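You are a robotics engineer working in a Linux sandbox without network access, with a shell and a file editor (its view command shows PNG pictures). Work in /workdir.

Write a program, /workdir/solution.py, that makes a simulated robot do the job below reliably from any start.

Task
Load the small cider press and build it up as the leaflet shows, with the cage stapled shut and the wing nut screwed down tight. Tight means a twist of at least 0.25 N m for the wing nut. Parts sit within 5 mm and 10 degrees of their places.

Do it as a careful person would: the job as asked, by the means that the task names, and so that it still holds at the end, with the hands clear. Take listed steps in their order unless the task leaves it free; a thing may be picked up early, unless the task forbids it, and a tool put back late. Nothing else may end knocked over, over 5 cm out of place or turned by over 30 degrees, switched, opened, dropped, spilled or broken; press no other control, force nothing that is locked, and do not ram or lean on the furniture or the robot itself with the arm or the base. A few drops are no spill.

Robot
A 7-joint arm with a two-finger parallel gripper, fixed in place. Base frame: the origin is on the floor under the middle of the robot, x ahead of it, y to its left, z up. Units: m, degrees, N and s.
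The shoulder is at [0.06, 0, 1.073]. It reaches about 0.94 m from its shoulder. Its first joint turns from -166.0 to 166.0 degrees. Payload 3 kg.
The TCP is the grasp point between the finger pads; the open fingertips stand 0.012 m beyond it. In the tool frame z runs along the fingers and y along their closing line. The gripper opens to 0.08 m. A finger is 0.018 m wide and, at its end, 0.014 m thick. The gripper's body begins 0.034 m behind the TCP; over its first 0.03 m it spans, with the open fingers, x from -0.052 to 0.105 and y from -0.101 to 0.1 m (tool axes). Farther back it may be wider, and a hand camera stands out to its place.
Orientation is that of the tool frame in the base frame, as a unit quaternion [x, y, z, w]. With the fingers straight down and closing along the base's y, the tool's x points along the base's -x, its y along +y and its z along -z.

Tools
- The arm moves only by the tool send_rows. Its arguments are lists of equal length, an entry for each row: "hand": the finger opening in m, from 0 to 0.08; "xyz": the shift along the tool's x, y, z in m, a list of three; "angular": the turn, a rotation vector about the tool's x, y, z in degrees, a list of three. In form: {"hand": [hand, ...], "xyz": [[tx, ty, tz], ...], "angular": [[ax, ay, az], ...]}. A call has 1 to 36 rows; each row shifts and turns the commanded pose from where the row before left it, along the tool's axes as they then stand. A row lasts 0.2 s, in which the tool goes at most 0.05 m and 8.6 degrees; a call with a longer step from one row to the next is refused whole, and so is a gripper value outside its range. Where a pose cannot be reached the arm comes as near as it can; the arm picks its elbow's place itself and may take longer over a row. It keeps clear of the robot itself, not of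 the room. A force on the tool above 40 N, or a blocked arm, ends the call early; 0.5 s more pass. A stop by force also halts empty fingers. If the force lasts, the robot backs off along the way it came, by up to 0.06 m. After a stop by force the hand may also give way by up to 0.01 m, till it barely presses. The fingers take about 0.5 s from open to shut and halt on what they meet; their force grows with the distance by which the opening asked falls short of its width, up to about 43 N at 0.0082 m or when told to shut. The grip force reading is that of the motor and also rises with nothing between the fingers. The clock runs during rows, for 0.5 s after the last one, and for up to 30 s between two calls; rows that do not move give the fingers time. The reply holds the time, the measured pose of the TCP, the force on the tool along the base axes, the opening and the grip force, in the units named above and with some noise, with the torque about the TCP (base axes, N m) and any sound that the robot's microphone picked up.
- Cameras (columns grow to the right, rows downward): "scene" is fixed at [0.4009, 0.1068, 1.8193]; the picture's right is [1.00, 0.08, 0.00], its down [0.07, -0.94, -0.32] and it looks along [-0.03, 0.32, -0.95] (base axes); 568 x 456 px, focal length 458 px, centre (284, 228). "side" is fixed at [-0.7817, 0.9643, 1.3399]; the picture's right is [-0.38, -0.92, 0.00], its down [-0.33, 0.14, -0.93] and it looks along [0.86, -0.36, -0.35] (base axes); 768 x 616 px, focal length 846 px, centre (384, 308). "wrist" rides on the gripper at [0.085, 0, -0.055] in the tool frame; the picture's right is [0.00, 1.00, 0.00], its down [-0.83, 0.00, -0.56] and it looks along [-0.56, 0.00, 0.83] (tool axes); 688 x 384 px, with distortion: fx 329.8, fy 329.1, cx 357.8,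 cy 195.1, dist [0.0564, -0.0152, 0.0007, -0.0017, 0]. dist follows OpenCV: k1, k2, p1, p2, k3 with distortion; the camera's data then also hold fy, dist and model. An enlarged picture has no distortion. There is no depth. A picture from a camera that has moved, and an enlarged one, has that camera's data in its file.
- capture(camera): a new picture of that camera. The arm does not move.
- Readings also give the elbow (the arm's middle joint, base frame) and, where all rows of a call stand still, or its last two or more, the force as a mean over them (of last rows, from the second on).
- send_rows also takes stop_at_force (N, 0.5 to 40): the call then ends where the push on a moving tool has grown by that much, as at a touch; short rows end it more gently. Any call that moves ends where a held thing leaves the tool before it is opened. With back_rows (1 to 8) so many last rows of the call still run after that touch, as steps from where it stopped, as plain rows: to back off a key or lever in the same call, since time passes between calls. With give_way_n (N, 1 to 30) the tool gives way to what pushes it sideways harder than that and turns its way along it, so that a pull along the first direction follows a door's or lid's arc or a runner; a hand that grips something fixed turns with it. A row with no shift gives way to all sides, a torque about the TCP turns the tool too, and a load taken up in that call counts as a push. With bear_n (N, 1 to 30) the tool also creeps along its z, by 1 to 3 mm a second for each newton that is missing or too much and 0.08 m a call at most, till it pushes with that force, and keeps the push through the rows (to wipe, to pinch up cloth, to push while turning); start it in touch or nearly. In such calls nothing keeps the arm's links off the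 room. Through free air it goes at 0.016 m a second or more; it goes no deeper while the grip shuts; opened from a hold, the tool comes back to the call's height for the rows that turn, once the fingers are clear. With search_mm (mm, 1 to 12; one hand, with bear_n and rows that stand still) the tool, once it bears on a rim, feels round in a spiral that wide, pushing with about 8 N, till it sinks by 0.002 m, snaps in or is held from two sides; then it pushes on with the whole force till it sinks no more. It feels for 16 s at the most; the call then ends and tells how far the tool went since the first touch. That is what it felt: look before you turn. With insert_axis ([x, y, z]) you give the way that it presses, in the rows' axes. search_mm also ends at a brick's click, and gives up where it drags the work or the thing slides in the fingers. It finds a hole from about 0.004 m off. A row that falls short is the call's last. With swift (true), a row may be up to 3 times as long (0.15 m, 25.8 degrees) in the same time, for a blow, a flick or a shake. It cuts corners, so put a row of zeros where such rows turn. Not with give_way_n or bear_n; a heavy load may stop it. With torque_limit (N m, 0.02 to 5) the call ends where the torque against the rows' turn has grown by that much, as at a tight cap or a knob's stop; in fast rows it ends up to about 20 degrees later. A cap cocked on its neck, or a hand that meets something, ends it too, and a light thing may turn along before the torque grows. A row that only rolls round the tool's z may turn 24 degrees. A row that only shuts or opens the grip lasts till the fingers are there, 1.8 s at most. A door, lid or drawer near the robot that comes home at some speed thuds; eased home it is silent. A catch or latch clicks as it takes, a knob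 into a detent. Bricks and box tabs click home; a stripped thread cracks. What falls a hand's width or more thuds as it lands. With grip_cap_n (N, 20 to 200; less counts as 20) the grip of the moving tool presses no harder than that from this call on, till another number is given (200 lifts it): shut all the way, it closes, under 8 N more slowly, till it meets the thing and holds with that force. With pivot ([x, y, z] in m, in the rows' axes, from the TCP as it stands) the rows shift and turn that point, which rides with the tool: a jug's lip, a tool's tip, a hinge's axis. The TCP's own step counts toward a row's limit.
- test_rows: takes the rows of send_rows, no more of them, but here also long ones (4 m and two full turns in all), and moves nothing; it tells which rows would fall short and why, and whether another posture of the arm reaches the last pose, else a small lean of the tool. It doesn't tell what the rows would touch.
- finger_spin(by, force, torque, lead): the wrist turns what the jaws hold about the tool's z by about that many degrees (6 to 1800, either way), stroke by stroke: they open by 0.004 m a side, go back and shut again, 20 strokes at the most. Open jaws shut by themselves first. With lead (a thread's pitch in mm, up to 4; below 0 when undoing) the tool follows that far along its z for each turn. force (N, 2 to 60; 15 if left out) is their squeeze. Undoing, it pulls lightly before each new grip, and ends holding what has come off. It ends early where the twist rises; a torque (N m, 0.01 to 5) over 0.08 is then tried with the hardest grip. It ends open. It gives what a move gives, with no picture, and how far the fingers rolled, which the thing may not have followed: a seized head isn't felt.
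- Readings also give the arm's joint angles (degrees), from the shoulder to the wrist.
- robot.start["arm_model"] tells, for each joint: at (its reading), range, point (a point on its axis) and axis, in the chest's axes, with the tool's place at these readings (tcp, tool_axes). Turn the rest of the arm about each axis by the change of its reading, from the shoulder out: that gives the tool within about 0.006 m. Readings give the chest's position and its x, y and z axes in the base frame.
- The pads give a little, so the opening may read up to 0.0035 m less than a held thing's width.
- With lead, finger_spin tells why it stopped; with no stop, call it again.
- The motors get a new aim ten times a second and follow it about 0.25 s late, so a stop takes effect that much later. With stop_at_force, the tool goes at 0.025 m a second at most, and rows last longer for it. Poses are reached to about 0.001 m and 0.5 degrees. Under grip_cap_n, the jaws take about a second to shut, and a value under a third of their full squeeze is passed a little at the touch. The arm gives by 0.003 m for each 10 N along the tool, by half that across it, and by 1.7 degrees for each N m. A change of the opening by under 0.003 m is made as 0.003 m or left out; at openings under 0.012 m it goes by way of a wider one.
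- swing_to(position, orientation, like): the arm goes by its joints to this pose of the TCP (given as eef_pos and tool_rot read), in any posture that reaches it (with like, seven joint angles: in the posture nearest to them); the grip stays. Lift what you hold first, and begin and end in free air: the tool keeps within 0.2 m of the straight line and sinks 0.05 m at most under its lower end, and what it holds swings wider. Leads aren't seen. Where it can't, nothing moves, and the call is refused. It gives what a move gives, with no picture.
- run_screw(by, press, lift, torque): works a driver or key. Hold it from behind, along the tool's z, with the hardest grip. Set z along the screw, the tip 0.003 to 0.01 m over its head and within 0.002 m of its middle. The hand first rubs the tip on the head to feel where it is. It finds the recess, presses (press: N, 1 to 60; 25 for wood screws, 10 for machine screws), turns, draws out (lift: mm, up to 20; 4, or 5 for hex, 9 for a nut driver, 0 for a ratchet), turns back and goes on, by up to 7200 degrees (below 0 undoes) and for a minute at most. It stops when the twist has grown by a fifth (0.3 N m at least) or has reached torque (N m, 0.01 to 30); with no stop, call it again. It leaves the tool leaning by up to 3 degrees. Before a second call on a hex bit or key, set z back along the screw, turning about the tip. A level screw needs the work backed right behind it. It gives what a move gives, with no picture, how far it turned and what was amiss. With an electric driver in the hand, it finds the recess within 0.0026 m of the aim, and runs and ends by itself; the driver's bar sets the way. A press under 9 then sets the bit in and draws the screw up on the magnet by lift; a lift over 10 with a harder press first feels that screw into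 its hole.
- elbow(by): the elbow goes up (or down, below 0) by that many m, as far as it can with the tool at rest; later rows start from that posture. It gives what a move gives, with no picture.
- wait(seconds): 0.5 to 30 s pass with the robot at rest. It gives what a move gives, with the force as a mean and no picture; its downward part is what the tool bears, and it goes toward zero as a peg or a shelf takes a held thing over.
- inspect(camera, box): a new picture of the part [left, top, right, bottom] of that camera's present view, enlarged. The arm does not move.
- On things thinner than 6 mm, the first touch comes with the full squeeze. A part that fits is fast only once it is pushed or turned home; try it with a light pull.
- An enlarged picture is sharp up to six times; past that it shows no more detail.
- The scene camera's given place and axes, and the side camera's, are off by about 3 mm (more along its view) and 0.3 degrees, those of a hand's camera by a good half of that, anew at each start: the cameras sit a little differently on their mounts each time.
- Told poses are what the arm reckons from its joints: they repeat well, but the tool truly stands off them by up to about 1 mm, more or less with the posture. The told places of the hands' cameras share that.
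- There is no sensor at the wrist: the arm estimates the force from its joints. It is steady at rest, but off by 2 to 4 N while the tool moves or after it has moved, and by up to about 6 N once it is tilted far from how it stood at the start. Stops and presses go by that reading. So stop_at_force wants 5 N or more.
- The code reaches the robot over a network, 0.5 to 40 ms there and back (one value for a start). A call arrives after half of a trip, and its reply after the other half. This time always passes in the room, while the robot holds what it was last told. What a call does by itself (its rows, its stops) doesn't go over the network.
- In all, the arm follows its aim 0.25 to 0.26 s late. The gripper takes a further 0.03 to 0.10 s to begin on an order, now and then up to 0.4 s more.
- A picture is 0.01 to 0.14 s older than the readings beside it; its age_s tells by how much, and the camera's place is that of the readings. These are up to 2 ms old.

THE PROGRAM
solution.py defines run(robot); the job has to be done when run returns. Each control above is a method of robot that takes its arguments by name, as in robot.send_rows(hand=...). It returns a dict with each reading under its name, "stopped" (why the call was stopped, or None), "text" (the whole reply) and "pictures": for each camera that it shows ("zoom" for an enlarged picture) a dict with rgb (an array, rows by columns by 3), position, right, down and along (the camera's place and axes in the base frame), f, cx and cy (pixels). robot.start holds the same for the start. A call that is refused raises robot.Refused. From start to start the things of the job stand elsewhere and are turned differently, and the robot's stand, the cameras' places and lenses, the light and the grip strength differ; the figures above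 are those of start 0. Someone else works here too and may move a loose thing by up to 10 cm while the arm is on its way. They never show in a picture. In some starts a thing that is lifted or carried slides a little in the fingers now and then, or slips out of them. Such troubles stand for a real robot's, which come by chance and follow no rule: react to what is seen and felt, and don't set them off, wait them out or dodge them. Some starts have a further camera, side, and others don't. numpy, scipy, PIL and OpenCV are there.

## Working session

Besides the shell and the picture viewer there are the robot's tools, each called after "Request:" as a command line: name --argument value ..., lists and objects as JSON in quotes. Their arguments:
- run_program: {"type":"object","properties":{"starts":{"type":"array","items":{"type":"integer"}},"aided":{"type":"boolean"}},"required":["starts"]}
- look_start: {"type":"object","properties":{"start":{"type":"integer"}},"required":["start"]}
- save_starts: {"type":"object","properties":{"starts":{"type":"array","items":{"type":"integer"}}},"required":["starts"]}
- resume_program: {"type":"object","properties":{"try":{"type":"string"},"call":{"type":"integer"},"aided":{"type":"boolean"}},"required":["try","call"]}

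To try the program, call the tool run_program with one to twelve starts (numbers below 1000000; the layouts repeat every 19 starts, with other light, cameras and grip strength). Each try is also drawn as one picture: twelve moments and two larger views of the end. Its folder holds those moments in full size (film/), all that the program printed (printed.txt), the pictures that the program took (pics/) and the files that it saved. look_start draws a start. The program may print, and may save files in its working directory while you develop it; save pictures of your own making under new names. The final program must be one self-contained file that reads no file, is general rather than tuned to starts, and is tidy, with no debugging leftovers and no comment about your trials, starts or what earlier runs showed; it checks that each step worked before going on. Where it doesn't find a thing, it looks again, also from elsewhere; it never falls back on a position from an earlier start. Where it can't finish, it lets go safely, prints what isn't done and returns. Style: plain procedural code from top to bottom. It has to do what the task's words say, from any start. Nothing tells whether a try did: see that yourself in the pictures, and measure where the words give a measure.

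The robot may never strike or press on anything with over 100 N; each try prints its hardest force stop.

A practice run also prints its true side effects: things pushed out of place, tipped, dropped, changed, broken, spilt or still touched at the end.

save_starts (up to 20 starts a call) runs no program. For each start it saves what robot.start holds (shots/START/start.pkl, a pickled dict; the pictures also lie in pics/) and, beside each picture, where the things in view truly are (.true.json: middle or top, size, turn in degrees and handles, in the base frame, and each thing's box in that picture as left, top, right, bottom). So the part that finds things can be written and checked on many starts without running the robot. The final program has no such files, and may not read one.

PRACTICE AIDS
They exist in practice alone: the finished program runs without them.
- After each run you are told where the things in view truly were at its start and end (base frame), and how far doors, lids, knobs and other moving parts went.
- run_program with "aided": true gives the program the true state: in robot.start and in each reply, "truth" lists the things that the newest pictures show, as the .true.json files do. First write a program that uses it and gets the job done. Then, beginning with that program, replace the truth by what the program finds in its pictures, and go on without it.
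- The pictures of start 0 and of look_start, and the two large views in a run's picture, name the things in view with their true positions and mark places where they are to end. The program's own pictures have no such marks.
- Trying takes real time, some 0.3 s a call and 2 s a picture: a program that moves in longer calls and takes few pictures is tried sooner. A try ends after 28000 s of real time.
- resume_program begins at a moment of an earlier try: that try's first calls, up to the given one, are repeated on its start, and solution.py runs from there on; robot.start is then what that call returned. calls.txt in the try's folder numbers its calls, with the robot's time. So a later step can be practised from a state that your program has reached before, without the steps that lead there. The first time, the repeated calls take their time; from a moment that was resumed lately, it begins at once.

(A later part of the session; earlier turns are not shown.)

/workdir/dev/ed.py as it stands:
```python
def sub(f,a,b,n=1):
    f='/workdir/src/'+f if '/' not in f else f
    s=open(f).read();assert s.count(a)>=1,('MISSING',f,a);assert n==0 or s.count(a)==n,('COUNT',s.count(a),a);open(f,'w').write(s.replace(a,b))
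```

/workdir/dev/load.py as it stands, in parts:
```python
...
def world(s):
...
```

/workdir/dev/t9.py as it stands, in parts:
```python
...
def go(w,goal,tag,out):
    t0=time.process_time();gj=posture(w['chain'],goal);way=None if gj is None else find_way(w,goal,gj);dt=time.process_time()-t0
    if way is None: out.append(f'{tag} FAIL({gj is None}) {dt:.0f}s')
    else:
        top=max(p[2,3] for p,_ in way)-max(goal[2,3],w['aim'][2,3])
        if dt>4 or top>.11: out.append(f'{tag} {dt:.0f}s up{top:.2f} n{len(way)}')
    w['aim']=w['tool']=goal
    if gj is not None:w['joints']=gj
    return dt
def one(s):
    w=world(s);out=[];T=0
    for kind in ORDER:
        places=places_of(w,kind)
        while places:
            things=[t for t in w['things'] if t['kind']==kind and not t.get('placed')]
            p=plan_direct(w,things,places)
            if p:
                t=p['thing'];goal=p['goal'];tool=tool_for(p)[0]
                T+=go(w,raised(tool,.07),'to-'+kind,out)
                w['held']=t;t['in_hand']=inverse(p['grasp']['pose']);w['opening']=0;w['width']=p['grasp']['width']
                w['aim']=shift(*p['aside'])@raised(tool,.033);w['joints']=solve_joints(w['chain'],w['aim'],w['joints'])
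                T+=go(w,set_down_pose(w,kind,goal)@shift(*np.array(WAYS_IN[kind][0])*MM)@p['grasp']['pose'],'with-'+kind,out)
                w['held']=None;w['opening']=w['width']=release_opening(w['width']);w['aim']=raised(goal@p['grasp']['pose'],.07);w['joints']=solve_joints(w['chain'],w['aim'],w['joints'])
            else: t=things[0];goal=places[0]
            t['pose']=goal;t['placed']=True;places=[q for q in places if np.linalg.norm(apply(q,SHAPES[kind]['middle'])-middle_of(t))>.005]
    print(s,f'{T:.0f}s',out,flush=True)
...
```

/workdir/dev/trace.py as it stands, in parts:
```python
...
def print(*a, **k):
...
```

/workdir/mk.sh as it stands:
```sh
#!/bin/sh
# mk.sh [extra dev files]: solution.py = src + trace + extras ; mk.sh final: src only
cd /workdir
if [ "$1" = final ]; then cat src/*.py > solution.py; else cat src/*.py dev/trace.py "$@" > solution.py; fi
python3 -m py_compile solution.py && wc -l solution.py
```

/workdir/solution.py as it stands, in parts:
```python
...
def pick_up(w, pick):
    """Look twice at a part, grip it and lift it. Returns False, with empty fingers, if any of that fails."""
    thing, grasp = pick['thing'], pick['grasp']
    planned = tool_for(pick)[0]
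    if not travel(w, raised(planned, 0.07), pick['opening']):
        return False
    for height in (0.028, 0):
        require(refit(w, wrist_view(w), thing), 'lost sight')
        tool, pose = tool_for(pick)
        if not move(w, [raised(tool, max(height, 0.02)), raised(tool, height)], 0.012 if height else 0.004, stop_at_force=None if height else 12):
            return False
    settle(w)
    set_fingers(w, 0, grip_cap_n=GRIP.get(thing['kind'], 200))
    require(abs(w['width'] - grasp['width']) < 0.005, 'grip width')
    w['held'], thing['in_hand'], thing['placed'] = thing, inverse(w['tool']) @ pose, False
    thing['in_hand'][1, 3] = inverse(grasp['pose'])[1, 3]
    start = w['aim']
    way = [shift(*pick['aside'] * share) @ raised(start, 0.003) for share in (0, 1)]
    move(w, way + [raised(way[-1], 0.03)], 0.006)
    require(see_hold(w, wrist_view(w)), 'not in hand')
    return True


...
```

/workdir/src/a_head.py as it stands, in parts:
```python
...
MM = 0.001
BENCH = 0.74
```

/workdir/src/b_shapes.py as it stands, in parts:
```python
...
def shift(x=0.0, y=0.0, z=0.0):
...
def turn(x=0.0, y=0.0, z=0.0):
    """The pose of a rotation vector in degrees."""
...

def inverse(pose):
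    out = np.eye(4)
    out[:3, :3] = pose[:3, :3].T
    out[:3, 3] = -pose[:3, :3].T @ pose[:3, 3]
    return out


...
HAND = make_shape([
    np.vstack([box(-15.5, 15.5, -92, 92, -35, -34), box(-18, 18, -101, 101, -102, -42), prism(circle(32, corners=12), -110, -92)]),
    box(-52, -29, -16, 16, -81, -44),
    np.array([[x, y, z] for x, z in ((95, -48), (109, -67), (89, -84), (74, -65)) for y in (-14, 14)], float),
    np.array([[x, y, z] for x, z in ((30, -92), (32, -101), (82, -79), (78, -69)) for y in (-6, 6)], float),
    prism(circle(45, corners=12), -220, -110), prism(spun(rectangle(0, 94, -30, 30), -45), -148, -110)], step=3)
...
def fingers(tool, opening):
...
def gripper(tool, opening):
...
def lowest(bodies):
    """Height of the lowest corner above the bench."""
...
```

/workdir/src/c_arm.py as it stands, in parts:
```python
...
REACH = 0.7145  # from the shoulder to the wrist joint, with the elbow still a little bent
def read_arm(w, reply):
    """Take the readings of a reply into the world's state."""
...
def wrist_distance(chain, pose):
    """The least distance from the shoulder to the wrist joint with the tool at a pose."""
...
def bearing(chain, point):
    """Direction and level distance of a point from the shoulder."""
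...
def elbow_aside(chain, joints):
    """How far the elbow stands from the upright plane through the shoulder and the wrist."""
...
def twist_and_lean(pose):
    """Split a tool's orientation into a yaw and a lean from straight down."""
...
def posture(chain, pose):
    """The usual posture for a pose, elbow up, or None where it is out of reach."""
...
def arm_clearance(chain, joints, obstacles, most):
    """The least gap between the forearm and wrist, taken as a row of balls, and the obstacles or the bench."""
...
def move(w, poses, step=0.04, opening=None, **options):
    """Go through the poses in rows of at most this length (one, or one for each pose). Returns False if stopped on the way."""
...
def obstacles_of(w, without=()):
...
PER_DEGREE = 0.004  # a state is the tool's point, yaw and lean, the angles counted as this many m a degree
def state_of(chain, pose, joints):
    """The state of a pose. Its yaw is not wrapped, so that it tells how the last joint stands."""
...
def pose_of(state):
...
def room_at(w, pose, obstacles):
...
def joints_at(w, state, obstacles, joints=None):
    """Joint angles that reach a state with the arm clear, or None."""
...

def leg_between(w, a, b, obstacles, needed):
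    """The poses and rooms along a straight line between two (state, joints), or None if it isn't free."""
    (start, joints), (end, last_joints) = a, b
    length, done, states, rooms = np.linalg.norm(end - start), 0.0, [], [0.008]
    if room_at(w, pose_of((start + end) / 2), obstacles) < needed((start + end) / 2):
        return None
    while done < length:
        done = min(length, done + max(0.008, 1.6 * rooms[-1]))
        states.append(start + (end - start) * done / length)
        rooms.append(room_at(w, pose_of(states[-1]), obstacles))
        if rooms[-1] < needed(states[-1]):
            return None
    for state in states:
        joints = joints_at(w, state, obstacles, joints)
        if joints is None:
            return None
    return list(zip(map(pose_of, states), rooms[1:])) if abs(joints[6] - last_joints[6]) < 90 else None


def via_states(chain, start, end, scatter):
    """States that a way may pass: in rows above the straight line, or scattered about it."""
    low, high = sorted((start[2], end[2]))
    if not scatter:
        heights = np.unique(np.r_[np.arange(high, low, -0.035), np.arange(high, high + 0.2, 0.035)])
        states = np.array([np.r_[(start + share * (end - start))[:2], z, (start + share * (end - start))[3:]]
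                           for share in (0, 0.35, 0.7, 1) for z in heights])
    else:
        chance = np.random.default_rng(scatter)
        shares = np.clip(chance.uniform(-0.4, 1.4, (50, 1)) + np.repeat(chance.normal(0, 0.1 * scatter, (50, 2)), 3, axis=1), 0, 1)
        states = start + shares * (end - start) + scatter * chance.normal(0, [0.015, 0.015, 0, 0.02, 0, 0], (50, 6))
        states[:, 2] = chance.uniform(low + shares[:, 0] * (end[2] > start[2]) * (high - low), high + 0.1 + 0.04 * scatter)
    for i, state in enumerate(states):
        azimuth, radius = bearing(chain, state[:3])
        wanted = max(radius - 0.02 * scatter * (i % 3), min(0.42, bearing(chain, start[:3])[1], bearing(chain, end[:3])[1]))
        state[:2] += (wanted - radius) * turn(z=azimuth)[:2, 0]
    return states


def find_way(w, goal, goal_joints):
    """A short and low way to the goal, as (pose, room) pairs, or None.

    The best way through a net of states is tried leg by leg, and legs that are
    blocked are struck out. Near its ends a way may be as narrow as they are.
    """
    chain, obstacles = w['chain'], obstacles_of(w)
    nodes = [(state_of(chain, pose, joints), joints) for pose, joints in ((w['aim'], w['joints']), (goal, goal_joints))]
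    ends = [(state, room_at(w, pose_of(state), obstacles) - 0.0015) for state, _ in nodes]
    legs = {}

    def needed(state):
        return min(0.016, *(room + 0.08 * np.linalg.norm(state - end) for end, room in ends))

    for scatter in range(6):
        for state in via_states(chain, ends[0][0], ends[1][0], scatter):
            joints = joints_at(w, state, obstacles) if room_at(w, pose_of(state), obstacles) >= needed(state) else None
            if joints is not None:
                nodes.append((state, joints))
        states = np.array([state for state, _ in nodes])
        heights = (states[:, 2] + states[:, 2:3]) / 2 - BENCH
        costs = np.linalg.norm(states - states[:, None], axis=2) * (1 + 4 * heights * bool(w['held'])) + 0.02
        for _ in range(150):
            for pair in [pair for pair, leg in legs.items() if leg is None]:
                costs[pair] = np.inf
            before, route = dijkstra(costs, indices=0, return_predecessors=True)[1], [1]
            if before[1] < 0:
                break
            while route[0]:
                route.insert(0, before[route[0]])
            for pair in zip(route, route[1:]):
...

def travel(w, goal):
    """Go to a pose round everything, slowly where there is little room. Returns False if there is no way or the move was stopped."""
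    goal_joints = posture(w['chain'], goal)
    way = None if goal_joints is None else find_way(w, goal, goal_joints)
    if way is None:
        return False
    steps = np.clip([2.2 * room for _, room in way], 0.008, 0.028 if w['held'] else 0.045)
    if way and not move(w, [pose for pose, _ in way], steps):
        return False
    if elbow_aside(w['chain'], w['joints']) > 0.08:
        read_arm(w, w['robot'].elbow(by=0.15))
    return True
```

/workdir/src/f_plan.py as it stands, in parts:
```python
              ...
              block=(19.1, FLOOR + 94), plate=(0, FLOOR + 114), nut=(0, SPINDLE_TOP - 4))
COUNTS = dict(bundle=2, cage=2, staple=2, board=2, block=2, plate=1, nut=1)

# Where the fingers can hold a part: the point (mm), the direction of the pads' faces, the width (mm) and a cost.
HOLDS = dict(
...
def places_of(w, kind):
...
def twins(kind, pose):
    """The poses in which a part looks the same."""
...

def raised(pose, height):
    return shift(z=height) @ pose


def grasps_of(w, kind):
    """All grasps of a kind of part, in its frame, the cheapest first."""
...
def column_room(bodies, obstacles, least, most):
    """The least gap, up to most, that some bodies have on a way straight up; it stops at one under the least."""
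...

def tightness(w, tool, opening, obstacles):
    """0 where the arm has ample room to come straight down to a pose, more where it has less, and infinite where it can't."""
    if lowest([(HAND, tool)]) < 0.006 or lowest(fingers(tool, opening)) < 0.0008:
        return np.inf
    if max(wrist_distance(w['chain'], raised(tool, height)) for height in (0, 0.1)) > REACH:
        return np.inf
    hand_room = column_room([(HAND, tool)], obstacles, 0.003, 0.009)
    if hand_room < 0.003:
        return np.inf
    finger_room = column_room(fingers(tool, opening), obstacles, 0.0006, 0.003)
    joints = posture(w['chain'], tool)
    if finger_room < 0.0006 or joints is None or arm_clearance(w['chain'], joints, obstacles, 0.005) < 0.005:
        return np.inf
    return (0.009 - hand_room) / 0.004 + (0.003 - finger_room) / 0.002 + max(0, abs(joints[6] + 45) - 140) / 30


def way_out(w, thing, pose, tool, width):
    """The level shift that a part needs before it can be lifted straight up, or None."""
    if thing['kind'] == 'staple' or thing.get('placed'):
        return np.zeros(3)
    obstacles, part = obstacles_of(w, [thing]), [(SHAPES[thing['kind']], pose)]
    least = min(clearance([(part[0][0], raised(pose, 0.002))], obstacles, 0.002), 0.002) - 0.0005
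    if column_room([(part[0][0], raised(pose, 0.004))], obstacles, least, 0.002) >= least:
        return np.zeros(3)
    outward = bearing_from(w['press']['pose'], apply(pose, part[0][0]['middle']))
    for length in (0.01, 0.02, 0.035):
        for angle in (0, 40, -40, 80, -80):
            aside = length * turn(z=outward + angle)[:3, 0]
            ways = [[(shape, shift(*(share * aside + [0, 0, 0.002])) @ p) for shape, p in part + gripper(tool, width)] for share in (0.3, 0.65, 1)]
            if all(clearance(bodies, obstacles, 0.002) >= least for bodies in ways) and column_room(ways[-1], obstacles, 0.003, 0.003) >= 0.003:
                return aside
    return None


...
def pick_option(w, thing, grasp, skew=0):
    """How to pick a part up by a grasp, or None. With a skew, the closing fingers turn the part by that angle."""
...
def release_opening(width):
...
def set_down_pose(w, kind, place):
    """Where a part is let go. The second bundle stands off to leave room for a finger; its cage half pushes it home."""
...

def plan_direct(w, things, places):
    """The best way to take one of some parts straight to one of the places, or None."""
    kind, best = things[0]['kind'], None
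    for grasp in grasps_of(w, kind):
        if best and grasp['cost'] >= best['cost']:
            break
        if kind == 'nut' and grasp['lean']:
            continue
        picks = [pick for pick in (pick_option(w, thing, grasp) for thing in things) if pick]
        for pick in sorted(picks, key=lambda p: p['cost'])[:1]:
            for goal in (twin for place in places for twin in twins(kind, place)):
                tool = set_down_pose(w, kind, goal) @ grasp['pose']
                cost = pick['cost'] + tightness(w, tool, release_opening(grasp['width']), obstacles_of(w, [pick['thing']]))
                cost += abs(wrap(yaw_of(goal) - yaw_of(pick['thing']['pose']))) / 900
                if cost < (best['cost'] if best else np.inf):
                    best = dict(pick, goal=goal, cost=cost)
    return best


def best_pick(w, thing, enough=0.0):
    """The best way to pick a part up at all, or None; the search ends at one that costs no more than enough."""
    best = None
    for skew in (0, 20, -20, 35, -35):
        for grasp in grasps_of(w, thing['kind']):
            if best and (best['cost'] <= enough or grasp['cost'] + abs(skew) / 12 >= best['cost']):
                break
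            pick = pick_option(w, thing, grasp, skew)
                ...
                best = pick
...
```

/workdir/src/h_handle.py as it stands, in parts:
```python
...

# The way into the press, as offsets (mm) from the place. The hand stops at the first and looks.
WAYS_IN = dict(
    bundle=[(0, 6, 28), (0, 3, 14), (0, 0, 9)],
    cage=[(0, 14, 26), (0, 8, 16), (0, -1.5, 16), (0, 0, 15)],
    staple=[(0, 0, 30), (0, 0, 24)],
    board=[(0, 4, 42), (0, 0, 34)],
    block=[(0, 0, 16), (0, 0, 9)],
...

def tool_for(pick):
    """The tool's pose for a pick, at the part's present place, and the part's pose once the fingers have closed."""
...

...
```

```bash
cd /workdir && python3 - <<'E'
exec(open('dev/ed.py').read())
s=open('src/c_arm.py').read()
i=s.index('def via_states(');j=s.index('def find_way(')
s=s[:i]+'''def via_states(chain, nodes, attempt):
    """States that a way may pass: at first in rows above the straight line, then scattered about those known to be free."""
    start, end = nodes[0][0], nodes[1][0]
    low, high = sorted((start[2], end[2]))
    if attempt == 0:
        heights = np.unique(np.r_[np.arange(high, low - 0.001, -0.035), np.arange(high, high + 0.2, 0.035)])
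        shares = np.linspace(0, 1, int(np.clip(np.linalg.norm(end - start) / 0.13, 2, 7)) + 1)
        states = np.array([(start + share * (end - start)) * [1, 1, 0, 1, 1, 1] + [0, 0, z, 0, 0, 0] for share in shares for z in heights])
        pulls = np.zeros(len(states))
    else:
        chance = np.random.default_rng(attempt)
        states = np.array([nodes[i][0] for i in chance.integers(len(nodes), size=50)])
        states += chance.normal([0, 0, 0.015, 0, 0, 0], [0.025, 0.025, 0.025, 0.06, 0.01, 0.03], states.shape)
        pulls = chance.uniform(0, 0.06, len(states))
    for state, pull in zip(states, pulls):
        azimuth, radius = bearing(chain, state[:3])
        wanted = max(radius - pull, min(0.42, bearing(chain, start[:3])[1], bearing(chain, end[:3])[1]))
        state[:2] += (wanted - radius) * turn(z=azimuth)[:2, 0]
    return states


'''+s[j:]
open('src/c_arm.py','w').write(s)
sub('c_arm.py','''    for scatter in range(6):
        for state in via_states(chain, ends[0][0], ends[1][0], scatter):''','''    for attempt in range(7):
        for state in via_states(chain, nodes, attempt):''')
sub('c_arm.py','''        costs = np.linalg.norm(states - states[:, None], axis=2) * (1 + 4 * heights * bool(w['held'])) + 0.02
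        for _ in range(150):''','''        lengths = np.linalg.norm(states - states[:, None], axis=2)
        costs = 0.02 + lengths * (1 + 4 * heights * bool(w['held']) + (1 + attempt) * lengths)
        for _ in range(60):''')
sub('h_handle.py','cage=[(0, 14, 26), (0, 8, 16)','cage=[(0, 9, 24), (0, 7, 16)')
# planner: true turn, reach and the way in
s=open('src/h_handle.py').read();i=s.index('# The way into the press');j=s.index('def tool_for');ways=s[i:j].rstrip()+'\n'
open('src/h_handle.py','w').write(s[:i].rstrip()+'\n\n\n'+s[j:])
sub('f_plan.py','''COUNTS = dict(bundle=2, cage=2, staple=2, board=2, block=2, plate=1, nut=1)
''','''COUNTS = dict(bundle=2, cage=2, staple=2, board=2, block=2, plate=1, nut=1)

'''+ways)
s=open('src/f_plan.py').read();i=s.index('def tightness');j=s.index('def way_out')
s=s[:i]+'''def tightness(w, tool, opening, obstacles):
    """0 where the arm has ample room to come straight down to a pose, more where it has less, and infinite where it can't."""
    if lowest([(HAND, tool)]) < 0.006 or lowest(fingers(tool, opening)) < 0.0008:
        return np.inf
    stretches = [wrist_distance(w['chain'], raised(tool, height)) for height in (0, 0.1, 0.2)]
    if max(stretches[:2]) > REACH:
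        return np.inf
    hand_room = column_room([(HAND, tool)], obstacles, 0.003, 0.009)
    if hand_room < 0.003:
        return np.inf
    finger_room = column_room(fingers(tool, opening), obstacles, 0.0006, 0.003)
    joints = posture(w['chain'], tool)
    if finger_room < 0.0006 or joints is None or arm_clearance(w['chain'], joints, obstacles, 0.005) < 0.005:
        return np.inf
    return ((0.009 - hand_room) / 0.004 + (0.003 - finger_room) / 0.002
            + max(0, abs(joints[6] + 45) - 140) / 30 + max(0, max(stretches) - 0.69) / 0.03)


def turn_between(chain, a, b):
    """How far the hand has to turn from one pose to another, within the range of its last joint."""
    return abs(state_of(chain, a, posture(chain, a))[3] - state_of(chain, b, posture(chain, b))[3]) / PER_DEGREE


'''+s[j:]
i=s.index('def plan_direct');j=s.index('def best_pick')
s=s[:i]+'''def cost_of_placing(w, thing, grasp, goal):
    """How tight it is to put a part at a goal in the press by a grasp."""
    kind, obstacles, opening = thing['kind'], obstacles_of(w, [thing]), release_opening(grasp['width'])
    pose = set_down_pose(w, kind, goal)
    cost = tightness(w, pose @ grasp['pose'], opening, obstacles)
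    if np.isfinite(cost):
        tool = pose @ shift(*np.array(WAYS_IN[kind][0]) * MM) @ grasp['pose']
        if column_room(gripper(tool, grasp['width']), obstacles, 0.002, 0.002) < 0.002 or wrist_distance(w['chain'], raised(tool, 0.05)) > REACH:
            return np.inf
    return cost


def plan_direct(w, things, places):
    """The best way to take one of some parts straight to one of the places, or None."""
    kind, best = things[0]['kind'], None
    for grasp in grasps_of(w, kind):
        if best and grasp['cost'] >= best['cost']:
            break
        if kind == 'nut' and grasp['lean']:
            continue
        picks = [pick for pick in (pick_option(w, thing, grasp) for thing in things) if pick]
        for goal in (twin for place in places for twin in twins(kind, place) if picks):
            placing = cost_of_placing(w, picks[0]['thing'], grasp, goal)
            for pick in picks * bool(np.isfinite(placing)):
                turning = turn_between(w['chain'], tool_for(pick)[0], set_down_pose(w, kind, goal) @ grasp['pose'])
                cost = pick['cost'] + placing + turning / 600 + turning ** 2 * abs(grasp['lean']) / 1.5e6
                if cost < (best['cost'] if best else np.inf):
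                    best = dict(pick, goal=goal, cost=cost)
    return best


'''+s[j:]
open('src/f_plan.py','w').write(s)
E
export OMP_NUM_THREADS=1 OPENBLAS_NUM_THREADS=1; timeout 570 python3 dev/t9.py 0 1 2 3 4 5 6 7 8 9
```

```text
0 14s ['with-bundle 2s up0.12 n55', 'with-cage 4s up0.11 n24']
1 23s ['to-cage 1s up0.15 n45', 'with-cage FAIL(False) 4s', 'with-block 2s up0.16 n34']
2 26s ['with-cage FAIL(False) 5s', 'with-cage FAIL(False) 7s', 'with-block 2s up0.14 n30']
3 26s ['with-cage FAIL(False) 5s', 'with-cage FAIL(False) 9s', 'with-block 2s up0.14 n36', 'with-block 3s up0.12 n36']
5 16s ['with-cage FAIL(False) 7s', 'with-cage 3s up0.18 n40']
4 22s ['to-cage 1s up0.15 n40', 'with-cage FAIL(False) 10s']
6 22s ['with-bundle 2s up0.16 n41', 'to-cage 0s up0.15 n41', 'with-cage 4s up0.06 n22', 'to-cage 2s up0.17 n37', 'with-cage 3s up0.17 n46', 'with-board FAIL(False) 5s']
7 19s ['with-bundle 1s up0.13 n20', 'to-cage 4s up0.16 n44', 'with-cage 2s up0.14 n37', 'with-board 4s up0.13 n27', 'with-block 2s up0.14 n32']
8 18s ['with-cage FAIL(False) 6s', 'to-cage 3s up0.14 n41', 'with-cage 4s up0.14 n29']
9 31s ['with-bundle 2s up0.16 n46', 'with-cage FAIL(False) 7s', 'to-cage 8s up0.10 n41', 'with-cage 5s up0.19 n49', 'with-board 3s up0.14 n28']
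```

```bash
cd /workdir && python3 - <<'E'
s=open('/workdir/dev/t9.py').read()
s=s.replace("    if way is None: out","    if way is None: pickle.dump(({k:v for k,v in w.items() if k!='grasps'},goal),open(f'/tmp/f_{w[\"s\"]}_{len(out)}.pkl','wb'))\n    if way is None: out").replace("out=[];T=0","out=[];T=0;w['s']=s")
open('/workdir/dev/t9.py','w').write(s)
E
cat > dev/t10.py <<'E'
exec(open('/workdir/dev/load.py').read())
import collections
for f in sys.argv[1:]:
    w,G=pickle.load(open(f,'rb'));G=G[0] if isinstance(G,tuple) else G;ch=w['chain'];gj=posture(ch,G);ob=obstacles_of(w)
    a,b=state_of(ch,w['aim'],w['joints']),state_of(ch,G,gj)
    print(f,(a/[1,1,1,.004,.004,.004]).round(2),(b/[1,1,1,.004,.004,.004]).round(2),w['joints'].round(),gj.round(),'az',round(bearing(ch,a[:3])[0]),round(bearing(ch,b[:3])[0]))
    for z in np.arange(a[2],1.1,.035): print(round(z,2),' '.join('%3d%s'%(round(room_at(w,pose_of(np.r_[(a+k*(b-a))[:2],z,(a+k*(b-a))[3:]]),ob)*1e3),' ' if joints_at(w,np.r_[(a+k*(b-a))[:2],z,(a+k*(b-a))[3:]],ob) is not None else 'x') for k in np.linspace(0,1,13)))
    C=collections.Counter();_l=leg_between
    def leg_between(w,A,B,ob,needed):
        r=_l(w,A,B,ob,needed);C['ok' if r is not None else 'no', 's' if A[0] is None or np.allclose(A[0],a) else 'g' if np.allclose(B[0],b) else 'm']+=1;return r
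    print(find_way(w,G,gj) is not None,dict(C));leg_between=_l
E
export OMP_NUM_THREADS=1 OPENBLAS_NUM_THREADS=1; python3 dev/t9.py 3 5 >/dev/null; python3 dev/t10.py /tmp/f_3_0.pkl /tmp/f_3_1.pkl /tmp/f_5_0.pkl
```

```text
/tmp/f_3_0.pkl [  0.47   0.56   0.86 353.    -0.   -52.  ] [  0.41   0.34   0.89 315.    -0.   -52.  ] [ 65.  39.  -3. 100. -74.  48. -54.] [ 61.  17.  -2. 130. -56.  66. -36.] az 54 44
0.86  20   20   20   20    6   -5   -5  -18  -19  -19  -22  -11   -5 
0.89  20   20   20   20   15   15   -1  -20  -22  -19  -22  -12    5 
0.93  20   20   20   20   20   16    0   -3   -3   -5   -3   -3    5 
0.96  20   20   20   20   20   20   20   20    5   -5   15   20   20 
1.0  20   20   20   20   20   20   20   20    5   -5   15   20   20 
1.03  20   20   20   20   20   20   20   20    7    7   16   20   20 
1.07  20   20   20   20   20   20   20   20   20   20   20   20   20 
False {('no', 's'): 17, ('ok', 's'): 48, ('no', 'g'): 152, ('no', 'm'): 251, ('ok', 'm'): 47}
/tmp/f_3_1.pkl [  0.78   0.26   0.86  57.    -0.   -45.  ] [  0.51   0.44   0.89 135.     0.   -45.  ] [16. 46.  4. 89. 73. 25. 77.] [ 32.  33.   2. 102.  48.  66.  50.] az 20 44
0.86  20   20   20   20   20   20   19   12   -5   -5  -11   -8   -5 
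0.89  20   20   20   20   20   20   20   15   15    1  -11   -8    5 
0.93  20   20   20   20   20   20   20   20   20    1   -3   -3    5 
0.96  20   20   20   20   20   20   20   20   20   20   19   16   18 
1.0  20   20   20   20   20   20   20   20   20   20   20   20   20 
1.03  20   20   20   20   20   20   20   20   20   20   20   20   20 
1.07  20   20   20   20   20   20   20   20   20   20   20   20   20 
False {('ok', 's'): 51, ('no', 'g'): 369, ('ok', 'm'): 170, ('no', 's'): 4, ('no', 'm'): 41}
/tmp/f_5_0.pkl [ 6.0e-02  6.1e-01  8.6e-01  3.9e+02 -0.0e+00 -5.2e+01] [ 2.5e-01  5.7e-01  8.9e-01  3.6e+02 -0.0e+00 -5.2e+01] [101.  28.  -3. 119. -81.  47. -44.] [ 85.  26.  -2. 117. -68.  56. -47.] az 90 72
0.86  20   20   20    8   -5   -5   -5   -9  -16  -18  -14   -5   -5 
0.89  20   20   20   15   15   14    2   -9  -16  -18  -14   -5    5 
0.93  20   20   20   20   20   14    2   -3   -3   -3   -3   -3    5 
0.96  20   20   20   20   20   20   20   20   20   20   20   20   20 
1.0  20   20   20   20   20   20   20   20   20   20   20   20   20 
1.03  20   20   20   20   20   20   20   20   20   20   20   20   20 
1.07  20   20   20   20   20   20   20   20   20   20   20   20   20 
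False {('no', 's'): 21, ('ok', 's'): 62, ('no', 'g'): 322, ('ok', 'm'): 117, ('no', 'm'): 52}
```

```bash
cd /workdir && python3 - <<'E'
exec(open('dev/ed.py').read())
sub('c_arm.py','''    ends = [(state, room_at(w, pose_of(state), obstacles) - 0.0015) for state, _ in nodes]
    legs = {}

    def needed(state):
        return min(0.016, *(room + 0.08 * np.linalg.norm(state - end) for end, room in ends))
''','''    columns = [[room_at(w, raised(pose, height), obstacles) for height in np.arange(0, 0.1, 0.015)] for pose in (w['aim'], goal)]
    ends = [(state, min(rooms[0], max(min(rooms), 0.003)) - 0.0015) for (state, _), rooms in zip(nodes, columns)]
    legs = {}

    def needed(state):
        return min(0.016, *(room + 0.25 * np.linalg.norm(np.delete(state - end, 2)) for end, room in ends))
''')
sub('c_arm.py','Near its ends a way may be as narrow as they are.','Above its ends a way may be as narrow as it is there.')
sub('f_plan.py','''def raised(pose, height):
    return shift(z=height) @ pose


''','')
sub('b_shapes.py','''def inverse(pose):''','''def raised(pose, height):
    return shift(z=height) @ pose


def inverse(pose):''')
E
export OMP_NUM_THREADS=1 OPENBLAS_NUM_THREADS=1; rm /tmp/f_*; timeout 575 python3 dev/t9.py | sed "s/'[a-z-]* [0-3]s up[^']*',\? \?//g"
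```

```text
0 10s []
1 14s ['with-cage FAIL(False) 4s', ]
3 16s ['with-cage FAIL(False) 5s']
2 17s ['with-cage 5s up0.13 n27']
5 10s []
4 15s ['with-cage 5s up0.17 n41']
6 14s []
7 13s ['to-cage 4s up0.16 n44', ]
8 16s ['with-cage 6s up0.16 n27', 'to-cage 4s up0.14 n41', ]
9 20s ['to-cage 9s up0.10 n41', 'with-cage 4s up0.28 n52']
10 16s ['to-bundle FAIL(True) 0s', 'to-cage 5s up0.07 n42']
11 15s ['with-cage FAIL(False) 5s', 'with-cage 4s up0.18 n29']
12 16s ['with-cage 5s up0.15 n30']
13 12s ['with-cage 4s up0.19 n39']
14 14s ['with-cage 4s up0.08 n28', ]
15 14s ['with-cage 5s up0.12 n26', ]
16 19s ['with-cage FAIL(False) 5s', 'with-cage 5s up0.16 n47']
17 18s ['to-cage 4s up0.05 n43', ]
18 9s []
```

```bash
cd /workdir && export OMP_NUM_THREADS=1 OPENBLAS_NUM_THREADS=1; ls /tmp/f_*; python3 dev/t10.py /tmp/f_3_* /tmp/f_11_* /tmp/f_16_*; python3 - <<'E'
exec(open('/workdir/dev/load.py').read())
w,G=pickle.load(open(glob.glob('/tmp/f_10_*')[0],'rb'));print(G.round(3),twist_and_lean(G),bearing(w['chain'],G[:3,3]),[posture(w['chain'],raised(G,h)) for h in (-.07,-.03,0)])
E
```

```text
/tmp/f_10_0.pkl
/tmp/f_11_0.pkl
/tmp/f_16_0.pkl
/tmp/f_1_0.pkl
/tmp/f_3_1.pkl
/tmp/f_3_1.pkl [  0.47   0.56   0.86 353.    -0.   -52.  ] [  0.41   0.34   0.89 315.    -0.   -52.  ] [ 65.  39.  -3. 100. -74.  48. -54.] [ 61.  17.  -2. 130. -56.  66. -36.] az 54 44
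0.86  20   20   20   20    6   -5   -5  -18  -19  -19  -22  -11   -5 
0.89  20   20   20   20   15   15   -1  -20  -22  -19  -22  -12    5 
0.93  20   20   20   20   20   16    0   -3   -3   -5   -3   -3    5 
0.96  20   20   20   20   20   20   20   20    5   -5   15   20   20 
1.0  20   20   20   20   20   20   20   20    5   -5   15   20   20 
1.03  20   20   20   20   20   20   20   20    7    7   16   20   20 
1.07  20   20   20   20   20   20   20   20   20   20   20   20   20 
False {('no', 's'): 17, ('ok', 's'): 45, ('no', 'g'): 141, ('no', 'm'): 262, ('ok', 'm'): 39}
/tmp/f_11_0.pkl [  0.36   0.67   0.86 336.2   -0.   -52.  ] [  0.39   0.43   0.89 334.2   -0.   -52.  ] [ 79.  58.  -2.  66. -51.  77. -57.] [ 68.  20.  -2. 125. -64.  60. -42.] az 66 53
0.86  20   20   20   20    5   -5   -5  -19  -19  -21  -21  -12   -5 
0.89  20   20   20   20   15   15   -3  -19  -23  -21  -23  -12    5 
0.93  20   20   20   20   20   15   -1   -3   -3   -5   -3   -3    5 
0.96  20   20   20   20   20   20   20   20    4   -5   15   20   20 
1.0  20   20   20   20   20   20   20   20    4   -5   15   20   20 
1.03  20   20   20   20   20   20   20   20    7    7   16   20   20 
1.07  20   20   20   20   20   20   20   20   20   20   20   20   20 
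False {('no', 's'): 19, ('ok', 's'): 50, ('no', 'g'): 139, ('no', 'm'): 262, ('ok', 'm'): 38}
/tmp/f_16_0.pkl [  0.71   0.44   0.86  95.    -0.   -52.  ] [  0.44   0.44   0.89 135.    -0.   -52.  ] [25. 54.  3. 76. 66. 51. 67.] [ 34.  28.   2. 112.  57.  66.  44.] az 34 49
0.86  20   20   20   20   20   12   -5   -5  -16  -16  -23  -14   -5 
0.89  20   20   20   20   20   15   15   -2  -21  -22  -23  -16    5 
0.93  20   20   20   20   20   20   19    0   -3   -3   -3   -3    5 
0.96  20   20   20   20   20   20   20   20   20   -2    7   20   20 
1.0  20   20   20   20   20   20   20   20   20   -2    7   20   20 
1.03  20   20   20   20   20   20   20   20   20    7    8   20   20 
1.07  20   20   20   20   20   20   20   20   20   20   20   20   20 
False {('no', 's'): 17, ('ok', 's'): 40, ('no', 'g'): 123, ('no', 'm'): 280, ('ok', 'm'): 47}
[[ 0.549  0.819  0.168  0.525]
 [ 0.783 -0.574  0.239  0.231]
 [ 0.292  0.    -0.956  0.866]
 [ 0.     0.     0.     1.   ]] (np.float64(54.999999999999986), array([-7.26960041e-15, -1.70000000e+01,  0.00000000e+00])) (np.float64(26.41832078110958), np.float64(0.5187676127318306)) [array([-2.37140507e+00,  2.75564656e+01,  2.29870460e+01,  1.40640736e+02,
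       -1.49193085e+01,  1.61711576e-01, -2.03000000e+02]), array([ 29.18421074,  18.12688974,   1.15102265, 139.4408244 ,
        44.19037935,   9.61265758, 112.36864637]), None]
```

```bash
cd /workdir && python3 - <<'E'
exec(open('dev/ed.py').read())
s=open('src/c_arm.py').read()
i=s.index('def leg_between(');j=s.index('def via_states(')
s=s[:i]+'''def leg_between(w, a, b, obstacles, needed):
    """The (pose, room) pairs along a straight line between two (state, joints), or else the state at which it is blocked."""
    (start, joints), (end, last_joints) = a, b
    length, done, states, rooms = np.linalg.norm(end - start), 0.0, [], [0.008]
    while done < length:
        done = min(length, done + max(0.008, 1.6 * rooms[-1]))
        states.append(start + (end - start) * done / length)
        rooms.append(room_at(w, pose_of(states[-1]), obstacles))
        if rooms[-1] < needed(states[-1]):
            return None, states[-1]
    for state in states:
        joints = joints_at(w, state, obstacles, joints)
        if joints is None:
            return None, state
    if abs(joints[6] - last_joints[6]) > 90:
        return None, (start + end) / 2
    return list(zip(map(pose_of, states), rooms[1:])), None


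def passes_near(states, point):
    """For each two states, whether the line between them passes near a point."""
    lines, offsets = states - states[:, None], (point - states)[:, None]
    shares = np.clip((lines * offsets).sum(2) / ((lines ** 2).sum(2) + 1e-12), 0, 1)
    return np.linalg.norm(offsets - shares[..., None] * lines, axis=2) < 0.025


'''+s[j:]
i=s.index('    for attempt in range(7):');j=s.index('def travel(')
s=s[:i]+'''    for attempt in range(7):
        for state in via_states(chain, nodes, attempt):
            joints = joints_at(w, state, obstacles) if room_at(w, pose_of(state), obstacles) >= needed(state) else None
            if joints is not None:
                nodes.append((state, joints))
        states = np.array([state for state, _ in nodes])
        lengths, heights = np.linalg.norm(states - states[:, None], axis=2), (states[:, 2] + states[:, 2:3]) / 2 - BENCH
        plain = 0.02 + lengths * (1 + 4 * heights * bool(w['held']) + (1 + attempt) * lengths)
        costs = plain + 0.1 * sum(passes_near(states, block) for _, block in legs.values() if block is not None)
        for _ in range(80):
            for pair, (_, block) in legs.items():
                costs[pair] = plain[pair] if block is None else np.inf
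            before, route = dijkstra(costs, indices=0, return_predecessors=True)[1], [1]
            if before[1] < 0:
                break
            while route[0]:
                route.insert(0, before[route[0]])
            for pair in zip(route, route[1:]):
                if pair not in legs:
                    legs[pair] = leg_between(w, nodes[pair[0]], nodes[pair[1]], obstacles, needed)
                if legs[pair][1] is not None:
                    costs += 0.1 * passes_near(states, legs[pair][1])
                    break
            else:
                return [step for pair in zip(route, route[1:]) for step in legs[pair][0]]
    return None


'''+s[j:]
open('src/c_arm.py','w').write(s)
sub('c_arm.py','''and legs that are
    blocked are struck out. Above''','''and those near a
    block are shunned. Above''')
sub('f_plan.py','''    return ((0.009 - hand_room) / 0.004 + (0.003 - finger_room) / 0.002
            + max(0, abs(joints[6] + 45) - 140) / 30 + max(0, max(stretches) - 0.69) / 0.03)''','''    return ((0.009 - hand_room) / 0.004 + (0.003 - finger_room) / 0.002 + max(0, max(stretches) - 0.69) / 0.03
            + max(0, 25 - joints[5]) / 12 + max(0, abs(joints[6] + 45) - 140) / 30)''')
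sub('f_plan.py','''    if finger_room < 0.0006 or joints is None or arm_clearance(w['chain'], joints, obstacles, 0.005) < 0.005:
        return np.inf''','''    if finger_room < 0.0006 or joints is None or arm_clearance(w['chain'], joints, obstacles, 0.005) < 0.005:
        return np.inf
    above = posture(w['chain'], raised(tool, 0.07))
    if above is None or abs(above[6] - joints[6]) > 45:
        return np.inf''')
E
export OMP_NUM_THREADS=1 OPENBLAS_NUM_THREADS=1; rm /tmp/f_*; timeout 575 python3 dev/t9.py | sed "s/'[a-z-]* [0-3]s up0.[01][^']*',\? \?//g"
```

```text
0 7s []
1 7s []
2 9s []
3 6s []
5 7s []
4 8s []
6 13s ['with-cage 6s up0.17 n42']
7 13s ['to-cage 5s up0.16 n44', ]
8 13s ['to-cage 9s up0.05 n39', ]
9 23s ['to-cage 13s up0.10 n41', 'with-cage 5s up0.17 n52']
10 11s ['to-cage 5s up0.10 n44']
11 8s []
12 6s []
13 6s []
14 6s []
15 6s []
16 17s ['with-cage 11s up0.16 n49']
17 18s ['with-cage 12s up0.25 n55']
18 5s []
```

```bash
cd /workdir && python3 - <<'E'
exec(open('dev/ed.py').read())
s=open('src/c_arm.py').read()
i=s.index('def travel(')
s=s[:i]+'''def travel(w, goal):
    """Go to a pose round everything, slowly where there is little room. Returns False if it doesn't get there."""
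    goal_joints = posture(w['chain'], goal)
    for _ in range(3):
        way = None if goal_joints is None else find_way(w, goal, goal_joints)
        if way is None:
            return False
        steps = np.clip([2.2 * room for _, room in way], 0.008, 0.028 if w['held'] else 0.045)
        arrived = not way or move(w, [pose for pose, _ in way], steps, stop_at_force=None)
        if w['stopped']:
            return False
        if elbow_aside(w['chain'], w['joints']) > 0.08:
            read_arm(w, w['robot'].elbow(by=0.15))
        if arrived:
            return True
    return False
'''.replace(', stop_at_force=None','')
open('src/c_arm.py','w').write(s)
E
cat > dev/resume.py <<'E'


# ---- development: go on from a saved state
def _resume(robot):
    import base64, zlib
    w = _pk.loads(zlib.decompress(base64.b64decode(_STATE))); w.update(robot=robot, grasps={})
    for lens in w['lens'].values(): lens['rgb'] = np.zeros(lens['rgb'], np.uint8)
    try: RESUME_AT(w)
    except RuntimeError as trouble: print('Not done:', trouble)
RESUME_AT = build
_run = _resume
E
cat > rs.py <<'E'
#!/usr/bin/env python3
# rs.py RUN CALL [extra files]: build solution.py that goes on from runs/RUN*/wCALL.pkl
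import sys,glob,pickle,base64,zlib,os
w=pickle.load(open(glob.glob(f'/workdir/runs/{sys.argv[1]}*/w{int(sys.argv[2]):03d}.pkl')[0],'rb'))
w['lens']={k:dict(v,rgb=getattr(v['rgb'],'shape',v['rgb'])) for k,v in w['lens'].items()}
open('/tmp/state.py','w').write('_STATE = %r\n_S["n"] = %d\n'%(base64.b64encode(zlib.compress(pickle.dumps(w))),int(sys.argv[2])))
os.system('/workdir/mk.sh /tmp/state.py dev/resume.py '+' '.join(sys.argv[3:]))
E
chmod +x rs.py; ./mk.sh
```

```text
1417 solution.py
```

Request:
run_program --starts '[1,3]'

```text
start 1: the program ran to its end; ended at 35 s after 16 calls; force stops 0; side effects: none; picture: runs/012_start1/film.png
truly, at the start (base frame, m): pulp bundle middle [0.225, 0.404, 0.771], turned -103.0 degrees; cage half middle [0.422, 0.578, 0.786], turned -115.0 degrees; cage staple middle [0.242, 0.671, 0.767], turned -34.0 degrees; half-moon board middle [0.19, 0.557, 0.758], turned 147.0 degrees; press block middle [0.024, 0.582, 0.75], turned -25.0 degrees; pulp bundle middle [0.622, 0.013, 0.771], turned 94.0 degrees; cage half middle [0.638, 0.357, 0.786], turned 105.0 degrees; cage staple middle [0.274, 0.717, 0.767], turned -34.0 degrees; half-moon board middle [0.383, 0.268, 0.758], turned 79.0 degrees; press block middle [0.818, 0.196, 0.75], turned 74.0 degrees; pressure plate middle [0.438, 0.121, 0.75], turned 20.0 degrees; wing nut middle [0.546, 0.167, 0.755], turned 75.0 degrees
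truly, at the end (base frame, m): pulp bundle middle [0.225, 0.404, 0.771], turned -103.0 degrees; cage half middle [0.422, 0.578, 0.786], turned -115.0 degrees; cage staple middle [0.242, 0.671, 0.767], turned -34.0 degrees; half-moon board middle [0.19, 0.557, 0.758], turned 147.0 degrees; press block middle [0.024, 0.582, 0.75], turned -25.0 degrees; pulp bundle middle [0.622, 0.013, 0.771], turned 94.0 degrees; cage half middle [0.638, 0.357, 0.786], turned 105.0 degrees; cage staple middle [0.274, 0.717, 0.767], turned -34.0 degrees; half-moon board middle [0.383, 0.268, 0.758], turned 79.0 degrees; press block middle [0.818, 0.196, 0.75], turned 74.0 degrees; pressure plate middle [0.438, 0.121, 0.75], turned 20.0 degrees; wing nut middle [0.546, 0.167, 0.755], turned 75.0 degrees; leaflet middle [0.704, 0.634, 0.873], turned -47.0 degrees
Not done: no plan

start 3: the program ran to its end; ended at 32 s after 17 calls; force stops 0; side effects: none; picture: runs/012_start3/film.png
truly, at the start (base frame, m): pulp bundle middle [0.399, 0.218, 0.771], turned -14.0 degrees; cage half middle [0.47, 0.591, 0.786], turned 173.0 degrees; cage staple middle [0.22, 0.505, 0.767], turned -32.0 degrees; half-moon board middle [0.355, 0.74, 0.758], turned -59.0 degrees; press block middle [0.116, 0.565, 0.75], turned 39.0 degrees; pulp bundle middle [0.607, 0.145, 0.771], turned -115.0 degrees; cage half middle [0.762, 0.279, 0.786], turned -123.0 degrees; cage staple middle [0.25, 0.552, 0.767], turned -32.0 degrees; half-moon board middle [0.627, 0.447, 0.758], turned -2.0 degrees; press block middle [0.57, 0.274, 0.75], turned -169.0 degrees; pressure plate middle [0.795, 0.136, 0.75], turned 83.0 degrees; wing nut middle [0.66, 0.049, 0.755], turned -6.0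 degrees; staple block middle [0.235, 0.529, 0.753], turned -32.0 degrees
truly, at the end (base frame, m): pulp bundle middle [0.399, 0.218, 0.771], turned -14.0 degrees; cage half middle [0.47, 0.591, 0.786], turned 173.0 degrees; cage staple middle [0.22, 0.505, 0.767], turned -32.0 degrees; half-moon board middle [0.355, 0.74, 0.758], turned -59.0 degrees; press block middle [0.116, 0.565, 0.75], turned 39.0 degrees; pulp bundle middle [0.607, 0.145, 0.771], turned -115.0 degrees; cage half middle [0.762, 0.279, 0.786], turned -123.0 degrees; cage staple middle [0.25, 0.552, 0.767], turned -32.0 degrees; half-moon board middle [0.627, 0.447, 0.758], turned -2.0 degrees; press block middle [0.57, 0.274, 0.75], turned -169.0 degrees; pressure plate middle [0.795, 0.136, 0.75], turned 83.0 degrees; wing nut middle [0.66, 0.049, 0.755], turned -6.0 degrees; leaflet middle [0.752, 0.599, 0.873], turned -44.0 degrees; staple block middle [0.235, 0.529, 0.753], turned -32.0 degrees
Not done: no plan
```

```bash
cd /workdir && export OMP_NUM_THREADS=1 OPENBLAS_NUM_THREADS=1; cat runs/012_start1/log.txt | cut -c1-250; python3 - <<'E'
exec(open('/workdir/dev/load.py').read())
w=world(1);T=[t for t in w['things'] if t['kind']=='bundle'];P=places_of(w,'bundle')
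print(plan_direct(w,T,P) is not None)
for g in grasps_of(w,'bundle')[:30]:
    ob=obstacles_of(w,T);pose=set_down_pose(w,'bundle',P[0]);c=tightness(w,pose@g['pose'],release_opening(g['width']),ob)
    if np.isfinite(c):print((g['pose'][:3,3]/MM).round(),g['lean'],c,column_room(gripper(pose@shift(0,.006,.028)@g['pose'],g['width']),ob,-1,.02))
E
```

```text
[16 47s] survey ['pr', 'le', 'pl', 'bu', 'ho', 'bo', 'bo', 'ca', 'ca', 'bl', 'bl', 'nu', 'bu', 'st', 'st'] mount [ 0.8  0.4 -0.6] [-0.1 -0.1 -0. ]
[16 50s] PRINT Not done: no plan
[16 50s] end 34.5
False
[-19.  30.  56.] 17 1.063285366845263 0.0014557004981874642
[19. 30. 56.] 17 1.0632853668452067 0.0014557004981874538
```

```bash
cd /workdir && python3 - <<'E'
exec(open('dev/ed.py').read())
s=open('src/f_plan.py').read();i=s.index('    cost = tightness(w, pose @ grasp');j=s.index('def plan_direct')
s=s[:i]+'''    cost = tightness(w, pose @ grasp['pose'], opening, obstacles)
    aside = pose @ shift(y=WAYS_IN[kind][0][1] * MM, z=0.01)
    return max(cost, tightness(w, aside @ grasp['pose'], grasp['width'], obstacles)) if np.isfinite(cost) else cost


'''+s[j:]
open('src/f_plan.py','w').write(s)
s=open('dev/t9.py').read().replace("else: t=things[0];goal=places[0]","else: t=things[0];goal=places[0];out.append('NOPLAN '+kind)");open('dev/t9.py','w').write(s)
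E
export OMP_NUM_THREADS=1 OPENBLAS_NUM_THREADS=1; ./mk.sh;  timeout 575 python3 dev/t9.py | sed "s/'[a-z-]* [0-5]s up0.[01][^']*',\? \?//g"
```

```text
1414 solution.py
0 8s ['NOPLAN cage', 'NOPLAN board']
1 8s []
2 9s ['NOPLAN cage']
3 6s ['NOPLAN board', ]
5 8s ['NOPLAN board']
6 12s ['NOPLAN block']
7 11s ['NOPLAN nut']
8 15s ['to-cage 9s up0.05 n39', 'NOPLAN staple', 'NOPLAN board', 'NOPLAN block']
9 8s ['NOPLAN board']
10 13s []
11 9s ['NOPLAN board']
12 6s []
13 6s []
15 7s []
14 7s []
17 9s ['NOPLAN nut']
16 19s ['with-cage 10s up0.16 n49', 'NOPLAN board', 'NOPLAN block']
18 5s ['NOPLAN cage']multiprocessing.pool.RemoteTraceback: 
"""
Traceback (most recent call last):
  File "/workdir/dev/t9.py", line 26, in one
    T+=go(w,set_down_pose(w,kind,goal)@shift(*np.array(WAYS_IN[kind][0])*MM)@p['grasp']['pose'],'with-'+kind,out)
       ~~^^^^^^^^^^^^^^^^^^^^^^^^^^^^^^^^^^^^^^^^^^^^^^^^^^^^^^^^^^^^^^^^^^^^^^^^^^^^^^^^^^^^^^^^^^^^^^^^^^^^^^^^
  File "/workdir/dev/t9.py", line 5, in go
    t0=time.process_time();gj=posture(w['chain'],goal);way=None if gj is None else find_way(w,goal,gj);dt=time.process_time()-t0
                                                                                   ~~~~~~~~^^^^^^^^^^^
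  File "/workdir/src/c_arm.py", line 264, in find_way
    nodes = [(state_of(chain, pose, joints), joints) for pose, joints in ((w['aim'], w['joints']), (goal, goal_joints))]
              ~~~~~~~~^^^^^^^^^^^^^^^^^^^^^
  File "/workdir/src/c_arm.py", line 188, in state_of
    near = 180 + bearing(chain, pose[:3, 3])[0] - joints[6]
                                                  ~~~~~~^^^
TypeError: 'NoneType' object is not subscriptable
"""

The above exception was the direct cause of the following exception:

Traceback (most recent call last):
  File "/workdir/dev/t9.py", line 32, in <module>
    with mp.Pool(2) as p:p.map(one,S,1)
                         ~~~~~^^^^^^^^^
TypeError: 'NoneType' object is not subscriptable
```

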